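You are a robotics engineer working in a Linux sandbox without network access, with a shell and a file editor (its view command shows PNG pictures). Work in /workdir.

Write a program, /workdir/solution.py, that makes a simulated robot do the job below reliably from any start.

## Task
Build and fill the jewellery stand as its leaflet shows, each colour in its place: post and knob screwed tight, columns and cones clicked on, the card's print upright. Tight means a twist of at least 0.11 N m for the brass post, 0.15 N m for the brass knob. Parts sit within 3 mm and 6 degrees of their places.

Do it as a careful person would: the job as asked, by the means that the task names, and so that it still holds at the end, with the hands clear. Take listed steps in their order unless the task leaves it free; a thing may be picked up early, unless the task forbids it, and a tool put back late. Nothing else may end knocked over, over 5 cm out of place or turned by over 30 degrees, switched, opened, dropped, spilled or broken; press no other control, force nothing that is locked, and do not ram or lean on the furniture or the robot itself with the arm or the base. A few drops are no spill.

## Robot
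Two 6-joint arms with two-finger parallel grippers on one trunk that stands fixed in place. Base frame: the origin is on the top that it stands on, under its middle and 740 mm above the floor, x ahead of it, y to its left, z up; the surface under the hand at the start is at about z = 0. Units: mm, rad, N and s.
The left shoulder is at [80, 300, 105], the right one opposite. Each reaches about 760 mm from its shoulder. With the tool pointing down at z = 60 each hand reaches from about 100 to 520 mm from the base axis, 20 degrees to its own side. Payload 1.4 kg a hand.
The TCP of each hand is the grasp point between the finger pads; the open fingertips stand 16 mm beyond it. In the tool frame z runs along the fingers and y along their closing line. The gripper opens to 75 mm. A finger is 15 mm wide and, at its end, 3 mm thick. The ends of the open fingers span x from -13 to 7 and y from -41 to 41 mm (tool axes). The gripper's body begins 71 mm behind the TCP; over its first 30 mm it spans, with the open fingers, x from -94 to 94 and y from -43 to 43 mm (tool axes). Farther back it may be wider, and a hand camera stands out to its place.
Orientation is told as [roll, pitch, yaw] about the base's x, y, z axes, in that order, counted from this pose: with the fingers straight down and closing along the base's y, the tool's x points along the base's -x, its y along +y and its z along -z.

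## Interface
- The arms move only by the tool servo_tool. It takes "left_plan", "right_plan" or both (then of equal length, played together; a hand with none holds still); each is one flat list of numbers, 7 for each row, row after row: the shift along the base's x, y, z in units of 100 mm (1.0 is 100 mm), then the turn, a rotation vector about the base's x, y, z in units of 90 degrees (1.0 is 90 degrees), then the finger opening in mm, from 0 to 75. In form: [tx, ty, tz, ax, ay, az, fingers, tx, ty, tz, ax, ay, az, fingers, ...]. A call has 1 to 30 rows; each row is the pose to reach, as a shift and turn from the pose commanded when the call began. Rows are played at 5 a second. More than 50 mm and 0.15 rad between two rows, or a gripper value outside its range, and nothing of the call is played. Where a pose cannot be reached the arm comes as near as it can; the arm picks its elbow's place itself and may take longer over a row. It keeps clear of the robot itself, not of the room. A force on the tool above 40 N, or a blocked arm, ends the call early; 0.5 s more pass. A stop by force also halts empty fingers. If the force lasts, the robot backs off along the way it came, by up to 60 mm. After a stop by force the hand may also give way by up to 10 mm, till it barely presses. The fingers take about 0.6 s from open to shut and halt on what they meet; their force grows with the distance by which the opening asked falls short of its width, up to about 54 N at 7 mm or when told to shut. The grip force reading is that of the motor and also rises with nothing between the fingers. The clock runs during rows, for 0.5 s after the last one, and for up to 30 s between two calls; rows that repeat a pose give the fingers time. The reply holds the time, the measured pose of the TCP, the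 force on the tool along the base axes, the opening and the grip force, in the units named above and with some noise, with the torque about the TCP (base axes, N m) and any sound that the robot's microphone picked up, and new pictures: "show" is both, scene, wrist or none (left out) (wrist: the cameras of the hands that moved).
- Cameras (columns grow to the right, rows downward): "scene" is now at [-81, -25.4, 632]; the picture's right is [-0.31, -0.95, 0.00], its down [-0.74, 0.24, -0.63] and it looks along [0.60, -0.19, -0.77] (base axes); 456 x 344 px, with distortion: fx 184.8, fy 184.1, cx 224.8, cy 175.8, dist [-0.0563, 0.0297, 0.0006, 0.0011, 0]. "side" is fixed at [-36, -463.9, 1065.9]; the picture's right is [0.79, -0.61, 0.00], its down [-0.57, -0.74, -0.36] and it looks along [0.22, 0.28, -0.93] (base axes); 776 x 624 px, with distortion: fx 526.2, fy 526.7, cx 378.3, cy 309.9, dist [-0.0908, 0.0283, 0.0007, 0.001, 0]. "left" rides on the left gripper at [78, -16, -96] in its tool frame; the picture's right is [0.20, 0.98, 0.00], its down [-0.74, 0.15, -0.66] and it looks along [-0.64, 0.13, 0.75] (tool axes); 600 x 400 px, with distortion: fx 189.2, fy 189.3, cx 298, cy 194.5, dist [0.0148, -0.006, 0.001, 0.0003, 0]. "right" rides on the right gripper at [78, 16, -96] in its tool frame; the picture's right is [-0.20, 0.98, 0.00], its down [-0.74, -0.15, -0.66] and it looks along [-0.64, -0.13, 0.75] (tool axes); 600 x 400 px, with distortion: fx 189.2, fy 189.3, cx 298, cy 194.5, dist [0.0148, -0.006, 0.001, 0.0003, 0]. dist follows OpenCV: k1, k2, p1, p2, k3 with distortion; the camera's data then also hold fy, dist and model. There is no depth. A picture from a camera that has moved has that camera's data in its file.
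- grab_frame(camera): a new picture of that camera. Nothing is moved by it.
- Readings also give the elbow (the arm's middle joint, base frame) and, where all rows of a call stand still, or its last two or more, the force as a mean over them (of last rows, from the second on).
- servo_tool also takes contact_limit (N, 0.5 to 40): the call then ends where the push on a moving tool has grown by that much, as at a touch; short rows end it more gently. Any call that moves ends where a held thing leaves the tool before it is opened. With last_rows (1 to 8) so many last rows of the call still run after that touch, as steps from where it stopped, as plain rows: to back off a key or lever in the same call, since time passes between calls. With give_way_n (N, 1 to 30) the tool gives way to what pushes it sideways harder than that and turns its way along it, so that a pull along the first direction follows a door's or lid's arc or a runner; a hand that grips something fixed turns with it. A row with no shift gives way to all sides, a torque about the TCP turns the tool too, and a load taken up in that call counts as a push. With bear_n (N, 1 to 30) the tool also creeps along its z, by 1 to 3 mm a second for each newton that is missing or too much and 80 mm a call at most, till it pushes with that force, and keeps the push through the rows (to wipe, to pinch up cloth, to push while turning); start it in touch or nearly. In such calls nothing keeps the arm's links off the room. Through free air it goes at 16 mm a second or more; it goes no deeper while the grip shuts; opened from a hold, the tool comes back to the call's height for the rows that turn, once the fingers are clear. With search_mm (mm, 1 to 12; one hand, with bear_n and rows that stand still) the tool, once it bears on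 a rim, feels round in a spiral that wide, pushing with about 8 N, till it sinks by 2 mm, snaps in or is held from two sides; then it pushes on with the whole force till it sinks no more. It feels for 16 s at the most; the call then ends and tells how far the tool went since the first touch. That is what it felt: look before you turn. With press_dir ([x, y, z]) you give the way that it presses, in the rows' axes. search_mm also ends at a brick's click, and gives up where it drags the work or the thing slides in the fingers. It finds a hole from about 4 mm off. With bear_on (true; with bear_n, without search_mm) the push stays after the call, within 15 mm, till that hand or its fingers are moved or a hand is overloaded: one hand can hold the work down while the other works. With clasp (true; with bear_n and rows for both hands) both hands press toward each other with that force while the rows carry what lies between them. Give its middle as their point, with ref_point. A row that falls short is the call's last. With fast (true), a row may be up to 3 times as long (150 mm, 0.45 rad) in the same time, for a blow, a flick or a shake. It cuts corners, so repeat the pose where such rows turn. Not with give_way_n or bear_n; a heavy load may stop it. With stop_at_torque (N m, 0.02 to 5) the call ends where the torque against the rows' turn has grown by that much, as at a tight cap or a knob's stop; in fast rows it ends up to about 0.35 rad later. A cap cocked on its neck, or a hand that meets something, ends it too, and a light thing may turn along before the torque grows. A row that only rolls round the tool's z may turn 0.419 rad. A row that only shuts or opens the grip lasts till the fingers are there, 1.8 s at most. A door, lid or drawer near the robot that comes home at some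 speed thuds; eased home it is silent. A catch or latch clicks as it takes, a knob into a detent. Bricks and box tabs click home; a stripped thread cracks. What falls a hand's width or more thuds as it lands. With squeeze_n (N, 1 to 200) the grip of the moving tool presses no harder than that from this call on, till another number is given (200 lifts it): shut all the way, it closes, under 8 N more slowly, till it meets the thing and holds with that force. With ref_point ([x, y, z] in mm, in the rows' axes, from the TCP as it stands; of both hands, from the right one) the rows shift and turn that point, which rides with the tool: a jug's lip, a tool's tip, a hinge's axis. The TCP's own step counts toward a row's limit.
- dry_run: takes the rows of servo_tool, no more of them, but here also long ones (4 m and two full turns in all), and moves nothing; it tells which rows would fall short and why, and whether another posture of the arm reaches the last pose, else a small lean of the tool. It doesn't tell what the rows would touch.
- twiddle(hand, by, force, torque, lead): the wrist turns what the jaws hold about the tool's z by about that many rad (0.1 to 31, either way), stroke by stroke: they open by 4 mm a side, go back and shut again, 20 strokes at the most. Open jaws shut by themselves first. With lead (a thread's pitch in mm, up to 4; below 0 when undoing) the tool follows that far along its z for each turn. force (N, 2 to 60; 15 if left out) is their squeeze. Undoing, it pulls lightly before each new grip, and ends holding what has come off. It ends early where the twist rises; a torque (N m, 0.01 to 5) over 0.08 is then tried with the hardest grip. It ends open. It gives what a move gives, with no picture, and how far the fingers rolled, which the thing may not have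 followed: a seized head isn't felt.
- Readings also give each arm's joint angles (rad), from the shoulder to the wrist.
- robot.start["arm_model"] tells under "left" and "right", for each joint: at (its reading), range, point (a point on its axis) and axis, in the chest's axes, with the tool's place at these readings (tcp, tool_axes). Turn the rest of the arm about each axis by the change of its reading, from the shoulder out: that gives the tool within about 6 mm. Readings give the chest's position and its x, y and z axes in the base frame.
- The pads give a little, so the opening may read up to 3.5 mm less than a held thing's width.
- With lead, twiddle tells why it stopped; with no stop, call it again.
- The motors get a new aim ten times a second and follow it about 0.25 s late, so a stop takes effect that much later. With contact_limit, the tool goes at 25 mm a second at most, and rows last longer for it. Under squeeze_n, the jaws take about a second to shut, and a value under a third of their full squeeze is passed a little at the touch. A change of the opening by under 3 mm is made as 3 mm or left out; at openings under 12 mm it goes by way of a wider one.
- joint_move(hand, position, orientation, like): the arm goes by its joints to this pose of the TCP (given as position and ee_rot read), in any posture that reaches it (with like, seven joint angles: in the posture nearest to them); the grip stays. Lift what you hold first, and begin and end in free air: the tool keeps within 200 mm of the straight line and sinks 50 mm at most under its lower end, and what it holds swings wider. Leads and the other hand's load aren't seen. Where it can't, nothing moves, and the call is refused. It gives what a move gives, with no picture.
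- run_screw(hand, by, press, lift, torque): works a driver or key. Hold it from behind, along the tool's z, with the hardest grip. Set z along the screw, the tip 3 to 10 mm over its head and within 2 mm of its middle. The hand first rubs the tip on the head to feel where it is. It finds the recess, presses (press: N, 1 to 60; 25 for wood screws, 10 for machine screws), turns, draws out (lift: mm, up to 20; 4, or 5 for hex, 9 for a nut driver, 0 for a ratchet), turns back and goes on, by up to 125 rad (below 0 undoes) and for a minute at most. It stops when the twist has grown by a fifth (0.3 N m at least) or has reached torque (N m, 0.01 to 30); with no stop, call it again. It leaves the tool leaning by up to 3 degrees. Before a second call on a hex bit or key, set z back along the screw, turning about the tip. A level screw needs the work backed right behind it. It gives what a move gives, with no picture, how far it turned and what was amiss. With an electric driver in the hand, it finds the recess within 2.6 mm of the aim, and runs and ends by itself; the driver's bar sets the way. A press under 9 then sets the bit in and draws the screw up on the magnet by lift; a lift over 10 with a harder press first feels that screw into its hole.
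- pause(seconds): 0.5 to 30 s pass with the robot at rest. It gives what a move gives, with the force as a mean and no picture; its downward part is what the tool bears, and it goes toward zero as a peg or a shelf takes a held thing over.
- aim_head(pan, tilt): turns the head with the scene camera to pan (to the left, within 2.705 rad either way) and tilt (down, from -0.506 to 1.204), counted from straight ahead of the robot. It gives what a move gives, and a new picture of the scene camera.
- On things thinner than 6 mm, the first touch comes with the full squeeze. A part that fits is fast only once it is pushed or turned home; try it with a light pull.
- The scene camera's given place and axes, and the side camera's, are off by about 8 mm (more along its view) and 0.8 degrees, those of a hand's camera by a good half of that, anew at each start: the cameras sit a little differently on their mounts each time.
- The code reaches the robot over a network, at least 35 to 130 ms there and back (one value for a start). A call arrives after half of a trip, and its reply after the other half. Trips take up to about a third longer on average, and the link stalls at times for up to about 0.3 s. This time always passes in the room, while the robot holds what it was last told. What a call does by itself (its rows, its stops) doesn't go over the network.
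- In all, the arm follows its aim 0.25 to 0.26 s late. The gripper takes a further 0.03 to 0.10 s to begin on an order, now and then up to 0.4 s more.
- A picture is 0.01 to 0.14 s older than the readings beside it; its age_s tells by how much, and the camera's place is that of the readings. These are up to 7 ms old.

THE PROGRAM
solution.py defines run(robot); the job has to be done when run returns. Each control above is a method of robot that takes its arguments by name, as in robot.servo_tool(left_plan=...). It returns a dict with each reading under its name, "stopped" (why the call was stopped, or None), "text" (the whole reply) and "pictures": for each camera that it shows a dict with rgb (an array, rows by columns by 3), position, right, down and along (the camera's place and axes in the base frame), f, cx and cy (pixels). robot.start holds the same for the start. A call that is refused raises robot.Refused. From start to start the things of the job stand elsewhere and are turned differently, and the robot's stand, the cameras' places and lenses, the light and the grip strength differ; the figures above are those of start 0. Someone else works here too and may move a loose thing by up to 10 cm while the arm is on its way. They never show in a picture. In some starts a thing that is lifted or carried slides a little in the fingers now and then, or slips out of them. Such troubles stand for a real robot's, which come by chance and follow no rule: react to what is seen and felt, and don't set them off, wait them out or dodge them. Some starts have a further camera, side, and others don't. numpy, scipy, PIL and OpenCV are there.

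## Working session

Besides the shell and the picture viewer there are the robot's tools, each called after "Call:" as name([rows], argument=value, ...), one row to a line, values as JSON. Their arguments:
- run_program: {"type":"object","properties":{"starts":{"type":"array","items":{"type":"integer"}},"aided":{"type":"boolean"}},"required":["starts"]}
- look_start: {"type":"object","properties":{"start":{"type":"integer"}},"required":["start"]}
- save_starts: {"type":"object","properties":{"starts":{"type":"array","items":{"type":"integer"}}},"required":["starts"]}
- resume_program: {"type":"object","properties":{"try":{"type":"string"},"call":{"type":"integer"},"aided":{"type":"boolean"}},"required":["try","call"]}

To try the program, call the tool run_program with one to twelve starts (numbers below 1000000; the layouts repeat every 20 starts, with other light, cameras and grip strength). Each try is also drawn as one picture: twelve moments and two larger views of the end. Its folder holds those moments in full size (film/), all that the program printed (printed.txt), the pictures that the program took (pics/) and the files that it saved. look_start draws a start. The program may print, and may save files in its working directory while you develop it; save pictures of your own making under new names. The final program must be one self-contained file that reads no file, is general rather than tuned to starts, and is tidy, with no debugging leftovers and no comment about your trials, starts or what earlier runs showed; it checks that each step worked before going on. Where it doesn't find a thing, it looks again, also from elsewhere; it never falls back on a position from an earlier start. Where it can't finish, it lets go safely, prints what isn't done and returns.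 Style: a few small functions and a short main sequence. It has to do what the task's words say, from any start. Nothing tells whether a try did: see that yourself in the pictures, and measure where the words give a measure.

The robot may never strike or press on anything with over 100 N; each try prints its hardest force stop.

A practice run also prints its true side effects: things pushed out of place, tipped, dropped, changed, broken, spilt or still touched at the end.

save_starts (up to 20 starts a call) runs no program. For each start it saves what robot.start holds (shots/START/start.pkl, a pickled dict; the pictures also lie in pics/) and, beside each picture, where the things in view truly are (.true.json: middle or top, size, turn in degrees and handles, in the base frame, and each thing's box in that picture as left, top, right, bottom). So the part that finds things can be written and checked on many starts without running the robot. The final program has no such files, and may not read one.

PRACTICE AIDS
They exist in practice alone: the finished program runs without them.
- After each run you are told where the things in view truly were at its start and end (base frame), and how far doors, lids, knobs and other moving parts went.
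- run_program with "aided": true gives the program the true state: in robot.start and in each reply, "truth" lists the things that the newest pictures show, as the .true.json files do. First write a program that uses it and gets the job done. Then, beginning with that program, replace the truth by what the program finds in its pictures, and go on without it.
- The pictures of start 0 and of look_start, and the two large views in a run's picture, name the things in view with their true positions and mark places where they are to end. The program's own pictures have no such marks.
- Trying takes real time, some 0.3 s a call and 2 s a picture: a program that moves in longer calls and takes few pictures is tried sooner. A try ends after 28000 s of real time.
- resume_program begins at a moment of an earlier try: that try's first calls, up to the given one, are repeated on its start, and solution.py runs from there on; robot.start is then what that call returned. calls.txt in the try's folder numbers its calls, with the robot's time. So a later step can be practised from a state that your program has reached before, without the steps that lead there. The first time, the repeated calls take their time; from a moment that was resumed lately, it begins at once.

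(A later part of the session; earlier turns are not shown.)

Call:
run_program(starts=[0,6,12,13], aided=true)

```text
start 0: the program ran to its end; ended at 964 s after 561 calls; force stops 0; side effects: none; picture: runs/019_start0/film.png
truly, at the start (base frame, mm): marble base middle [284.0, -228.0, 19.0], turned -83.0 degrees; red bangle middle [440.0, -31.0, 8.0], turned -179.0 degrees; yellow bangle middle [246.0, -14.0, 8.0], turned 174.0 degrees; green bangle middle [348.0, 115.0, 8.0], turned -167.0 degrees; blue bangle middle [155.0, 117.0, 8.0], turned 171.0 degrees; white bangle middle [536.0, 25.0, 8.0], turned 177.0 degrees; purple bangle middle [351.0, 21.0, 8.0], turned 177.0 degrees; gold ring middle [272.0, 124.0, 5.0], turned 162.0 degrees; pink ring middle [446.0, 106.0, 5.0], turned 150.0 degrees; teal ring middle [152.0, 208.0, 5.0], turned -168.0 degrees; trinket dish middle [305.0, -525.0, 8.0], turned -170.0 degrees; price card middle [164.0, -647.0, 31.0], turned -117.0 degrees; bangle column middle [446.0, -439.0, 41.0], turned -54.0 degrees; bangle column middle [391.0, -604.0, 41.0], turned -88.0 degrees; ring cone middle [155.0, -427.0, 22.0], turned -103.0 degrees; ring cone middle [311.0, -429.0, 22.0], turned -114.0 degrees
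truly, at the end (base frame, mm): marble base middle [284.0, -228.0, 19.0], turned -83.0 degrees; red bangle middle [440.0, -31.0, 8.0], turned -179.0 degrees; yellow bangle middle [246.0, -14.0, 8.0], turned 174.0 degrees; green bangle middle [348.0, 115.0, 8.0], turned -167.0 degrees; blue bangle middle [155.0, 117.0, 8.0], turned 171.0 degrees; white bangle middle [536.0, 25.0, 8.0], turned 177.0 degrees; purple bangle middle [351.0, 21.0, 8.0], turned 177.0 degrees; gold ring middle [272.0, 124.0, 5.0], turned 162.0 degrees; pink ring middle [446.0, 106.0, 5.0], turned 150.0 degrees; teal ring middle [152.0, 208.0, 5.0], turned -168.0 degrees; trinket dish middle [305.0, -525.0, 8.0], turned -170.0 degrees; price card middle [164.0, -647.0, 31.0], turned -118.0 degrees; bangle column middle [446.0, -439.0, 41.0], turned -54.0 degrees; bangle column middle [91.0, -586.0, 41.0], turned 73.0 degrees; ring cone middle [155.0, -427.0, 22.0], turned -103.0 degrees; ring cone middle [303.0, -420.0, 22.0], turned -130.0 degrees

start 6: the program ran to its end; ended at 844 s after 462 calls; force stops 0; side effects: none; picture: runs/019_start6/film.png
truly, at the start (base frame, mm): marble base middle [297.0, -234.0, 19.0], turned -82.0 degrees; red bangle middle [439.0, -10.0, 8.0], turned 176.0 degrees; yellow bangle middle [117.0, -110.0, 8.0], turned -178.0 degrees; green bangle middle [225.0, -13.0, 8.0], turned -180.0 degrees; blue bangle middle [236.0, 102.0, 8.0], turned 175.0 degrees; white bangle middle [418.0, 102.0, 8.0], turned -148.0 degrees; purple bangle middle [319.0, -13.0, 8.0], turned 174.0 degrees; gold ring middle [322.0, 137.0, 5.0], turned -171.0 degrees; pink ring middle [447.0, 222.0, 5.0], turned 172.0 degrees; teal ring middle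 [149.0, 172.0, 5.0], turned 165.0 degrees; trinket dish middle [402.0, -510.0, 8.0], turned -173.0 degrees; bangle column middle [453.0, -336.0, 41.0], turned -68.0 degrees; bangle column middle [506.0, -543.0, 41.0], turned -108.0 degrees; ring cone middle [265.0, -482.0, 22.0], turned -110.0 degrees; ring cone middle [318.0, -435.0, 22.0], turned -64.0 degrees; ring cone middle [461.0, -424.0, 22.0], turned -105.0 degrees
truly, at the end (base frame, mm): marble base middle [297.0, -234.0, 19.0], turned -82.0 degrees; red bangle middle [439.0, -10.0, 8.0], turned 176.0 degrees; yellow bangle middle [117.0, -110.0, 8.0], turned -178.0 degrees; green bangle middle [225.0, -13.0, 8.0], turned -180.0 degrees; blue bangle middle [236.0, 102.0, 8.0], turned 175.0 degrees; white bangle middle [418.0, 102.0, 8.0], turned -148.0 degrees; purple bangle middle [319.0, -13.0, 8.0], turned 174.0 degrees; gold ring middle [322.0, 137.0, 5.0], turned -171.0 degrees; pink ring middle [447.0, 222.0, 5.0], turned 172.0 degrees; teal ring middle [149.0, 172.0, 5.0], turned 165.0 degrees; trinket dish middle [98.0, -585.0, 8.0], turned 147.0 degrees; price card middle [297.0, -629.0, 31.0], turned -92.0 degrees; bangle column middle [164.0, -497.0, 25.0], turned -128.0 degrees; bangle column middle [506.0, -543.0, 41.0], turned -108.0 degrees; ring cone middle [265.0, -482.0, 22.0], turned -110.0 degrees; ring cone middle [339.0, -448.0, 22.0], turned -110.0 degrees

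start 12: the program ran to its end; ended at 713 s after 374 calls; force stops 0; side effects: none; picture: runs/019_start12/film.png
truly, at the start (base frame, mm): marble base middle [295.0, -244.0, 19.0], turned -98.0 degrees; red bangle middle [520.0, 0.0, 8.0], turned 163.0 degrees; yellow bangle middle [204.0, -6.0, 8.0], turned -161.0 degrees; green bangle middle [351.0, 109.0, 8.0], turned -169.0 degrees; blue bangle middle [141.0, 106.0, 8.0], turned 146.0 degrees; white bangle middle [460.0, 124.0, 8.0], turned 176.0 degrees; purple bangle middle [367.0, -17.0, 8.0], turned -167.0 degrees; gold ring middle [232.0, 141.0, 5.0], turned 148.0 degrees; pink ring middle [305.0, 182.0, 5.0], turned -168.0 degrees; teal ring middle [252.0, 188.0, 5.0], turned -171.0 degrees; trinket dish middle [385.0, -560.0, 8.0], turned -171.0 degrees; price card middle [209.0, -637.0, 31.0], turned -130.0 degrees; bangle column middle [444.0, -465.0, 41.0], turned -88.0 degrees; bangle column middle [488.0, -550.0, 41.0], turned -87.0 degrees; ring cone middle [223.0, -442.0, 22.0], turned -68.0 degrees; ring cone middle [289.0, -437.0, 22.0], turned -80.0 degrees
truly, at the end (base frame, mm): marble base middle [295.0, -244.0, 19.0], turned -98.0 degrees; red bangle middle [520.0, 0.0, 8.0], turned 163.0 degrees; yellow bangle middle [204.0, -6.0, 8.0], turned -161.0 degrees; green bangle middle [351.0, 109.0, 8.0], turned -169.0 degrees; blue bangle middle [141.0, 106.0, 8.0], turned 146.0 degrees; white bangle middle [460.0, 124.0, 8.0], turned 176.0 degrees; purple bangle middle [367.0, -17.0, 8.0], turned -167.0 degrees; gold ring middle [232.0, 141.0, 5.0], turned 148.0 degrees; pink ring middle [305.0, 182.0, 5.0], turned -168.0 degrees; teal ring middle [252.0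, 188.0, 5.0], turned -171.0 degrees; trinket dish middle [375.0, -492.0, 8.0], turned -135.0 degrees; price card middle [209.0, -637.0, 31.0], turned -130.0 degrees; bangle column middle [122.0, -585.0, 41.0], turned -38.0 degrees; bangle column middle [488.0, -550.0, 41.0], turned -87.0 degrees; ring cone middle [223.0, -442.0, 22.0], turned -68.0 degrees; ring cone middle [287.0, -439.0, 22.0], turned -78.0 degrees

start 13: the program ran to its end; ended at 698 s after 340 calls; force stops 0; side effects: none; picture: runs/019_start13/film.png
truly, at the start (base frame, mm): marble base middle [259.0, -238.0, 19.0], turned -81.0 degrees; red bangle middle [449.0, -44.0, 8.0], turned -172.0 degrees; yellow bangle middle [239.0, -9.0, 8.0], turned -171.0 degrees; green bangle middle [347.0, 117.0, 8.0], turned -171.0 degrees; blue bangle middle [133.0, 70.0, 8.0], turned 174.0 degrees; white bangle middle [483.0, 70.0, 8.0], turned 169.0 degrees; purple bangle middle [355.0, -3.0, 8.0], turned 178.0 degrees; gold ring middle [216.0, 126.0, 5.0], turned 169.0 degrees; pink ring middle [419.0, 155.0, 5.0], turned 154.0 degrees; teal ring middle [296.0, 234.0, 5.0], turned -168.0 degrees; trinket dish middle [288.0, -507.0, 8.0], turned -179.0 degrees; price card middle [321.0, -648.0, 31.0], turned -76.0 degrees; bangle column middle [441.0, -365.0, 41.0], turned -110.0 degrees; bangle column middle [463.0, -468.0, 41.0], turned -93.0 degrees; ring cone middle [179.0, -460.0, 22.0], turned -105.0 degrees; ring cone middle [311.0, -433.0, 22.0], turned -100.0 degrees
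truly, at the end (base frame, mm): marble base middle [196.0, -260.0, 19.0], turned -81.0 degrees; red bangle middle [449.0, -44.0, 8.0], turned -172.0 degrees; yellow bangle middle [239.0, -9.0, 8.0], turned -171.0 degrees; green bangle middle [347.0, 117.0, 8.0], turned -171.0 degrees; blue bangle middle [133.0, 70.0, 8.0], turned 174.0 degrees; white bangle middle [483.0, 70.0, 8.0], turned 169.0 degrees; purple bangle middle [355.0, -3.0, 8.0], turned 178.0 degrees; gold ring middle [216.0, 126.0, 5.0], turned 169.0 degrees; pink ring middle [419.0, 155.0, 5.0], turned 154.0 degrees; teal ring middle [296.0, 234.0, 5.0], turned -168.0 degrees; trinket dish middle [291.0, -486.0, 8.0], turned -138.0 degrees; price card middle [320.0, -648.0, 31.0], turned -75.0 degrees; bangle column middle [114.0, -585.0, 41.0], turned -173.0 degrees; bangle column middle [464.0, -468.0, 41.0], turned -92.0 degrees; ring cone middle [140.0, -30.0, 22.0], turned 85.0 degrees; ring cone middle [311.0, -433.0, 22.0], turned -100.0 degrees
```

```bash
cd /workdir; for s in 0 6 12 13; do echo "== $s"; sed -n '/^DROP/,$p' runs/019_start$s/dbg.txt | grep "^DROP\|^pick\|found\|TROUBLE\|FAILED\|GOT\|CRASH\|END\|^aside" | sed 's/  */ /g; s/\[ /[/g; s/, /,/g' | awk '/^DROP/{p=1} /^GOT/{print; p=0} /END|FAILED|TROUBLE/{if(!p)print} p' | cut -c1-125; done
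```

```text
== 0
DROP knob [417.8 -158.7 117.7] t104
 found knob [401.9 -205.4 31.1] [(39,0.97,176,0),(36,0.93,173,19),(28,0.75,0,32),(26,0.92,44,30),(26,0.92,44,30),(26,0.86,41,
 found knob [401.3 -205.2 31.2] [(123,0.99,177,0),(119,1.0,177,1),(49,0.95,174,17),(39,0.66,0,32),(37,0.7,0,32),(17,1.0,176,1
pick knob right [401.3 -205.2 31.2] tilt 3.09 cost 50.1 t118
aside knob right [155. -30. 0.] gap 55 lean -0.72 left 1.78
 found knob [153. -35.3 8.7] [(40,0.84,79,0),(40,0.84,79,0),(31,0.91,69,1),(24,0.75,124,19),(22,0.74,121,18),(10,0.63,36,30)]
 found knob [150.8 -33.9 7. ] [(132,0.93,78,0),(131,0.91,78,0),(127,0.94,80,4),(105,0.91,70,3),(98,0.89,99,11),(89,0.8,109,14
pick knob right [150.8 -33.9 7. ] tilt 1.36 cost 13.1 t173
aside knob right [125. -15. 0.] gap 69 lean 0.88 left 0.39
 found knob [125.3 -8.7 7.8] [(48,0.98,80,0),(40,0.98,44,4),(36,0.89,101,10),(22,0.84,33,28),(21,0.64,0,15),(21,0.86,33,28)]
 found knob [126.8 -9.4 8.5] [(138,0.88,78,0),(72,0.81,63,3),(70,0.57,80,6),(63,0.83,53,7),(24,0.91,78,5),(18,0.67,109,13)]
pick knob right [126.8 -9.4 8.5] tilt 1.36 cost 8.3 t225
aside knob right [125. -15. 0.] gap 69 lean 0.88 left 0.24
 found knob [127.1 -12. -0.3] [(35,1.0,0,0),(29,0.93,127,31),(27,0.93,127,31),(24,0.89,35,16),(23,0.89,32,14),(21,0.68,82,18)
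 found knob [128.3 -12.6 -0. ] [(95,1.0,0,0),(95,0.92,0,3),(46,0.75,47,21),(45,0.85,34,18),(43,0.88,35,18),(40,0.9,32,14)]
pick knob right [128.3 -12.6 -0. ] tilt 0.00 cost 0.0 t277
GOT knob t293 cpu 84
DROP cone [194.1 -523.7 100. ] t324
 found cone [205.2 -531.3 15.2] [(55,1.0,105,0),(49,0.98,130,16),(45,0.98,100,4)]
 found cone [204.5 -530.1 18.9] [(143,0.88,113,0),(137,0.99,106,5),(131,0.82,106,3),(111,0.84,130,13),(90,0.92,133,13),(-9,0.
pick cone right [204.5 -530.1 18.9] tilt 1.96 cost 15.1 t342
aside cone right [215. -540. 0.] gap 50 lean -0.64 left 0.41
 found cone [202.5 -537.7 19.9] [(47,0.93,115,0),(44,0.99,0,23),(28,0.92,45,17),(27,0.91,135,13)]
 found cone [209. -546.5 1.2] [(135,1.0,1,0),(135,0.97,0,3),(12,0.85,114,20),(11,0.83,109,247),(4,0.81,113,20),(-10,0.76,130,
pick cone right [209. -546.5 1.2] tilt 0.01 cost 0.0 t418
GOT cone t447 cpu 131
DROP column [432.9 -269. 116.2] t481
 found column [476.1 -282.1 26.3] [(83,0.88,92,0),(69,0.88,93,3),(68,0.73,89,13),(55,0.58,95,20),(50,0.71,85,79),(31,0.59,121
 found column [475.7 -283.3 24.8] [(229,0.86,90,0),(227,0.9,90,0),(84,0.63,87,79),(54,0.68,90,70),(51,0.64,120,35),(6,0.56,62
pick column right [475.7 -283.3 24.8] tilt 1.56 cost 1.9 t514
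aside column right [95. -585. 0.] gap 50 lean -0.86 left 0.00
 found column [232. -467.3 77.4] [(231,0.88,179,0),(228,0.87,179,3),(200,0.96,1,75),(200,0.87,1,76),(14,0.73,114,357),(9,0.7,
 found column [233. -467.1 80. ] [(250,0.88,178,0),(249,0.87,179,1),(191,0.91,1,78),(190,0.85,1,79),(-6,0.89,54,219)]
pick column right [233. -467.1 80. ] tilt 3.10 cost 39.7 t626
aside column right [95. -585. 0.] gap 50 lean -0.88 left 1.29
 found column [147.2 -558.6 26.1] [(74,0.87,88,0),(67,0.79,95,8),(56,0.75,97,12),(55,0.73,87,79),(43,0.72,108,25),(29,0.66,56
 found column [148.2 -558.3 26.4] [(234,0.73,87,0),(232,0.94,89,2),(211,0.93,88,1),(182,0.93,89,3),(55,0.66,86,80),(18,0.76,1
pick column right [148.2 -558.3 26.4] tilt 1.52 cost 2.6 t705
aside column right [95. -585. 0.] gap 51 lean 1.00 left 0.07
 found column [92.6 -590.8 4.7] [(254,0.97,1,0),(249,1.0,1,3),(244,0.82,178,75),(230,0.85,179,76),(16,0.7,63,365),(14,0.68,11
pick column right [92.6 -590.8 4.7] tilt 0.03 cost 0.0 t753
GOT column t782 cpu 294
DROP post [371.5 -460.9 113.4] t810
 found post [405.2 -461.6 9.6] [(78,0.87,89,0),(69,0.88,87,2),(66,0.86,77,2),(38,0.72,63,4),(15,0.56,94,89),(13,0.56,94,89)]
 found post [404.9 -462. 9.7] [(198,0.88,88,0),(197,0.87,87,0),(172,0.87,86,0),(170,0.8,82,6),(144,0.8,79,2),(143,0.87,79,2)]
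pick post right [404.9 -462. 9.7] tilt 1.53 cost 1.7 t833
aside post right [245. -465. 0.] gap 44 lean -1.00 left 0.05
 found post [244.6 -510.6 -0.2] [(54,0.85,1,0),(54,0.85,1,0),(20,0.67,72,71),(20,0.55,94,20),(19,0.67,72,71),(12,0.58,94,20)]
 found post [243.7 -509.1 2.7] [(125,0.6,1,0),(103,0.93,1,5),(99,0.94,1,5)]
pick post right [243.7 -509.1 2.7] tilt 0.02 cost 0.0 t920
GOT post t948 cpu 365
END t964 cpu 366
== 6
DROP knob [416.7 -180. 124.8] t118
 found knob [395.7 -273.3 8.9] [(55,0.9,82,0),(42,0.79,83,18)]
 found knob [396.7 -272.7 6.1] [(117,0.95,78,0),(61,0.78,52,2),(30,0.78,114,17),(-24,0.56,39,27),(-33,0.63,120,37)]
pick knob right [396.7 -272.7 6.1] tilt 1.36 cost 7.9 t131
aside knob right [215. -555. 0.] gap 51 lean 0.88 left 0.05
 found knob [221.3 -563.4 0.2] [(99,0.95,0,0),(97,0.92,0,4),(56,0.86,39,19),(49,0.86,37,19),(33,0.86,33,14),(31,0.86,33,18)]
pick knob right [221.3 -563.4 0.2] tilt 0.00 cost 0.0 t185
GOT knob t201 cpu 57
DROP cone [326.8 -449.2 88.6] t230
 found cone [339. -457. 14.6] [(57,0.99,106,0),(48,0.98,119,9),(30,0.83,80,4)]
 found cone [338.6 -457.7 14.9] [(149,0.95,106,0),(146,0.94,110,4),(62,0.87,135,19),(24,0.77,74,3),(23,0.95,61,108),(5,0.57,1
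pick cone right [338.6 -457.7 14.9] tilt 1.85 cost 18.3 t249
aside cone right [320. -450. 0.] gap 46 lean -0.64 left 0.68
TROUBLE Trouble('stopped in row 16 (right hand): the arm was blocked (forearm on something outside); the commanded pose is no
aside cone right [320. -450. 0.] gap 46 lean -0.64 left 0.68
 found cone [320.2 -452.5 17.4] [(52,0.97,111,0),(42,0.94,113,7),(21,0.75,65,7)]
 found cone [320.7 -453.3 14.3] [(152,0.92,107,0),(150,0.97,110,5),(108,0.92,127,14),(13,0.73,66,5),(6,0.95,62,124),(-20,0.93
pick cone right [320.7 -453.3 14.3] tilt 1.86 cost 19.7 t334
aside cone right [320. -450. 0.] gap 50 lean -0.64 left 0.71
 found cone [309. -468.8 18.9] [(48,1.0,113,0),(44,0.97,0,22),(27,0.9,134,14),(17,0.94,138,119)]
 found cone [318.1 -473.2 0.7] [(133,0.99,1,0),(132,0.95,0,1),(18,0.83,113,164),(15,0.84,116,21),(-14,0.82,117,26),(-14,0.74,
pick cone right [318.1 -473.2 0.7] tilt 0.01 cost 0.0 t413
GOT cone t446 cpu 139
DROP column [161.5 -505.3 102.6] t480
 found column [173.7 -523.1 30.4] [(49,0.78,77,0),(40,0.69,106,66),(36,0.58,87,69)]
 found column [178.3 -524.6 28.4] [(185,0.77,91,0),(175,0.8,91,2),(147,0.78,91,1),(-7,0.56,90,70),(-37,0.56,127,47),(-54,0.62
pick column right [178.3 -524.6 28.4] tilt 1.58 cost 1.7 t507
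TROUBLE Trouble('the arm fell short') t546
 found column [178.5 -525.9 28.4] [(180,0.8,91,0),(178,0.8,90,1),(151,0.8,90,2),(20,0.6,89,70),(-51,0.65,64,130),(-53,0.62,64
pick column right [178.5 -525.9 28.4] tilt 1.59 cost 1.7 t558
TROUBLE Trouble('the fingers do not get down beside the column') t603
 found column [177.5 -525. 28.3] [(172,0.8,90,0),(171,0.78,91,1),(148,0.8,90,1),(11,0.61,89,70),(-57,0.6,62,128)]
pick column right [177.5 -525. 28.3] tilt 1.57 cost 1.7 t615
TROUBLE Trouble('the fingers do not get down beside the column') t658
 found column [177.9 -525.3 28.2] [(161,0.79,90,0),(161,0.77,92,1),(137,0.78,90,1),(137,0.71,91,1),(26,0.62,89,70),(-88,0.67,
pick column right [177.9 -525.3 28.2] tilt 1.58 cost 1.7 t671
TROUBLE Trouble('the fingers do not get down beside the column') t714
FAILED column the fingers do not get down beside the column
pick dish right [394.3 -522.2 -11.9] tilt 0.01 cost 0.6 t719
TROUBLE Trouble('the fingers have not got the dish') t743
pick dish right [382.5 -536.7 3.1] tilt 0.01 cost 0.1 t751
DROP dish [433. -329.9 97.2] t777
 found dish [452.5 -329.3 1.7] [(62,0.84,3,0),(54,0.68,0,5),(29,0.66,177,15),(9,0.75,161,301),(9,0.68,16,476)]
 found dish [454. -330.5 -0.7] [(208,0.91,0,0),(199,0.65,1,6),(175,0.88,2,1),(47,0.86,29,242),(39,0.87,29,307),(38,0.87,29,27
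pick dish right [454. -330.5 -0.7] tilt 0.01 cost 0.0 t792
GOT dish t826 cpu 272
END t844 cpu 272
== 12
DROP knob [329.4 -491.5 110.8] t104
 found knob [281.7 -752.1 -0.6] [(15,1.0,0,0)]
 found knob [214.8 -719.5 19.7] [(-74,0.6,104,0)]
 found knob [376.2 -682.9 8.5] [(17,0.84,67,0),(17,0.74,0,14),(16,0.79,81,47),(15,0.78,118,30),(11,0.8,132,24)]
 found knob [240. -748.3 -0.1] [(-33,0.65,0,0)]
 found knob [347.1 -694.1 4.9] [(-7,0.79,37,0),(-13,0.68,120,30),(-65,0.55,130,145)]
 found knob [231.5 -750.5 0.1] [(-12,0.72,0,0)]
 found knob [315.6 -703.4 26.5] [(-18,0.89,123,0),(-22,0.95,54,36),(-25,0.65,0,29),(-26,0.83,131,20),(-47,0.7,131,102),(-52,0
 found knob [319.3 -690.4 0.1] [(-34,0.72,0,0),(-36,0.74,116,30),(-37,0.85,0,121),(-38,0.8,48,21),(-60,0.81,81,111)]
pick knob right [319.3 -690.4 0.1] tilt 0.00 cost 0.5 t187
TROUBLE Trouble('the knob is not where it was') t194
 found knob [280.5 -747.5 -1.2] [(15,1.0,0,0)]
 found knob [361.4 -686.6 22.7] [(-31,0.7,111,0),(-36,0.62,0,29),(-39,0.76,39,33),(-42,0.71,0,184),(-62,0.66,103,145)]
 found knob [335.8 -421.6 8. ] [(32,0.94,79,0),(23,0.81,51,7),(11,0.73,123,29)]
 found knob [331. -425.1 5.2] [(112,0.83,77,0),(109,0.9,80,4),(89,0.86,72,3),(34,0.57,122,21)]
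pick knob right [331. -425.1 5.2] tilt 1.34 cost 8.6 t273
aside knob right [260. -510. 0.] gap 47 lean 0.88 left 0.04
 found knob [266.8 -518.8 -0.3] [(95,0.94,0,0),(95,1.0,0,3),(46,0.89,33,16),(44,0.86,34,15),(43,0.89,35,17),(38,0.88,31,14)]
pick knob right [266.8 -518.8 -0.3] tilt 0.00 cost 0.0 t324
GOT knob t342 cpu 121
DROP cone [162.7 -92.1 125.8] t376
 found cone [172.5 -84. 33.5] [(50,0.97,109,0),(50,0.97,109,0),(49,0.99,109,20),(49,0.98,109,20),(44,0.97,0,20),(44,0.97,0,40
 found cone [181.3 -72.9 14.4] [(123,0.82,0,0),(117,1.0,1,14),(117,0.81,0,15),(34,0.88,118,8),(29,0.93,0,5),(26,0.8,116,11)]
pick cone right [181.3 -72.9 14.4] tilt 0.01 cost 0.0 t396
GOT cone t425 cpu 151
DROP column [164.3 -109. 84.4] t464
 found column [175.8 -79.6 31.1] [(48,0.74,91,0),(46,0.67,97,4),(38,0.67,84,76),(28,0.7,125,83),(23,0.72,52,119)]
 found column [175.6 -80.3 26.5] [(220,0.96,90,0),(219,0.76,91,5),(89,0.68,89,70),(73,0.67,90,70),(21,0.92,44,514),(21,0.9,44
pick column right [175.6 -80.3 26.5] tilt 1.58 cost 7.2 t496
aside column right [140. -570. 0.] gap 51 lean -0.88 left 0.00
 found column [95.4 -590.8 5.9] [(261,1.0,2,0),(258,1.0,1,4),(258,1.0,1,4),(238,0.82,178,75),(230,0.83,179,76),(27,0.78,64,36
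pick column right [95.4 -590.8 5.9] tilt 0.04 cost 0.0 t564
GOT column t600 cpu 246
DROP dish [354.8 -537.4 98.7] t642
 found dish [388.9 -547.9 1.3] [(83,0.89,0,0),(72,0.89,1,2),(12,0.74,22,342),(10,0.66,17,345),(6,0.57,82,224)]
 found dish [389.3 -546.6 2. ] [(250,0.87,0,0),(246,0.9,0,3),(195,0.88,2,4),(77,0.88,24,284),(40,0.88,23,272),(38,0.87,79,193
pick dish right [389.3 -546.6 2. ] tilt 0.00 cost 0.2 t658
GOT dish t694 cpu 262
END t713 cpu 263
== 13
DROP knob [238.9 -595.2 120.8] t101
 found knob [237.8 -507.1 8. ] [(42,0.95,80,0),(32,0.82,177,30),(23,0.88,132,46),(23,0.9,45,14),(22,0.92,36,18),(21,0.85,131,
 found knob [240. -505.2 6.4] [(145,0.98,78,0),(144,0.99,78,3),(144,0.98,78,0),(120,0.97,73,1),(25,0.77,127,22),(24,0.77,127,
pick knob right [240. -505.2 6.4] tilt 1.35 cost 3.8 t126
aside knob right [200. -555. 0.] gap 47 lean -0.67 left 0.00
 found knob [199.9 -560.6 -0.8] [(100,0.99,0,0),(98,0.99,0,3),(49,0.88,37,16),(49,0.86,36,16),(47,0.88,33,16),(36,0.88,31,13)
pick knob right [199.9 -560.6 -0.8] tilt 0.00 cost 0.0 t180
GOT knob t200 cpu 60
DROP cone [405.8 -152.5 109.2] t233
 found cone [435.2 -150.9 16.3] [(60,1.0,110,0),(51,1.0,110,3),(42,0.92,75,4),(3,0.56,130,506)]
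 found cone [435.7 -148.6 14.1] [(148,0.88,105,0),(148,1.0,109,3),(31,0.77,76,4),(28,0.78,135,21),(6,0.67,59,271),(2,0.73,67,
pick cone right [435.7 -148.6 14.1] tilt 1.83 cost 13.1 t253
aside cone right [140. -30. 0.] gap 54 lean -0.64 left 0.41
 found cone [145.6 -54. 16.1] [(52,0.96,0,0),(51,0.96,115,5),(48,0.98,0,18),(43,0.72,110,20),(33,0.92,143,20),(7,0.68,136,507
 found cone [148. -52.7 14. ] [(133,0.84,0,0),(125,1.0,0,14),(123,0.88,0,15),(42,0.83,116,7),(38,0.77,116,10),(32,0.74,42,9)]
pick cone right [148. -52.7 14. ] tilt 0.01 cost 0.1 t334
GOT cone t364 cpu 117
DROP column [191.3 -461.5 109.8] t397
 found column [230.8 -491.4 24. ] [(92,1.0,90,0),(35,0.68,114,38)]
 found column [228. -491.4 27. ] [(188,0.79,96,0),(124,0.62,87,80),(13,0.71,113,358),(12,0.7,67,419),(11,0.64,111,361),(9,0.6
pick column right [228. -491.4 27. ] tilt 1.67 cost 11.3 t418
aside column right [110. -585. 0.] gap 59 lean -0.88 left 0.00
 found column [108.2 -586.9 3.6] [(259,1.0,2,0),(258,0.95,1,2),(257,0.96,1,2),(247,0.8,179,75),(244,0.81,178,75),(244,0.81,17
pick column right [108.2 -586.9 3.6] tilt 0.03 cost 0.0 t486
GOT column t516 cpu 179
DROP post [415. -256.2 123.3] t546
 found post [422.9 -255.2 7.9] [(69,0.9,88,0),(64,0.85,77,2),(53,0.71,87,19),(40,0.71,110,33),(39,0.7,74,18),(22,0.61,91,90)]
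 found post [421. -254.9 10.1] [(179,0.99,89,0),(178,0.88,88,1),(167,0.96,86,3),(156,0.99,88,2),(147,0.79,94,8),(76,0.61,88,1
pick post right [421. -254.9 10.1] tilt 1.55 cost 7.3 t568
aside post right [410. -285. 0.] gap 46 lean -0.94 left 0.00
 found post [424.1 -300.8 1. ] [(158,0.76,1,0),(156,0.76,1,1),(24,0.75,111,227)]
pick post right [424.1 -300.8 1. ] tilt 0.01 cost 0.0 t643
GOT post t680 cpu 254
END t698 cpu 254
```

```bash
cd /workdir; wc -l src/*.py; ls
```

```text
  121 src/a_geom.py
  262 src/b_shapes.py
  251 src/c_vision.py
  309 src/d_arm.py
   74 src/e_plan.py
  269 src/f_cell.py
  246 src/g_hand.py
  260 src/h_steps.py
   55 src/z_main.py
 1847 total
D.pkl
Derr.pkl
F.pkl
G.pkl
V.pkl
__pycache__
an.py
an1.py
an2.py
an3.py
base0.py
base1.py
bench.py
body.py
build.sh
calls.py
cam.py
dev.py
dev_tail.py
devlog.py
e1.py
e2.py
e3.py
e4.py
e5.py
ed.py
eng.py
err1.py
fing.py
fr.py
fr2.py
hull.py
kin.py
leaf.py
lg.sh
lib.py
lib0.py
lib_015.py
lp.py
mont.py
mount.pkl
pics
replay.py
runs
sf.py
shapefit.py
shots
solution.py
src
src_015
src_017
src_old3
start0
sv.py
sv2.py
t1.py
t10.py
t11.py
t12.py
t13.py
t14.py
t15.py
t16.py
t17.py
t2.py
t3.py
t4.py
t5.py
t6.py
t7.py
t8.py
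t9.py
t_plan.py
v
vw.py
x1.py
x2.py
x2b.py
x3.py
x4.py
x4b.py
x5.py
x6.py
x7.py
x8.py
x9.py
```

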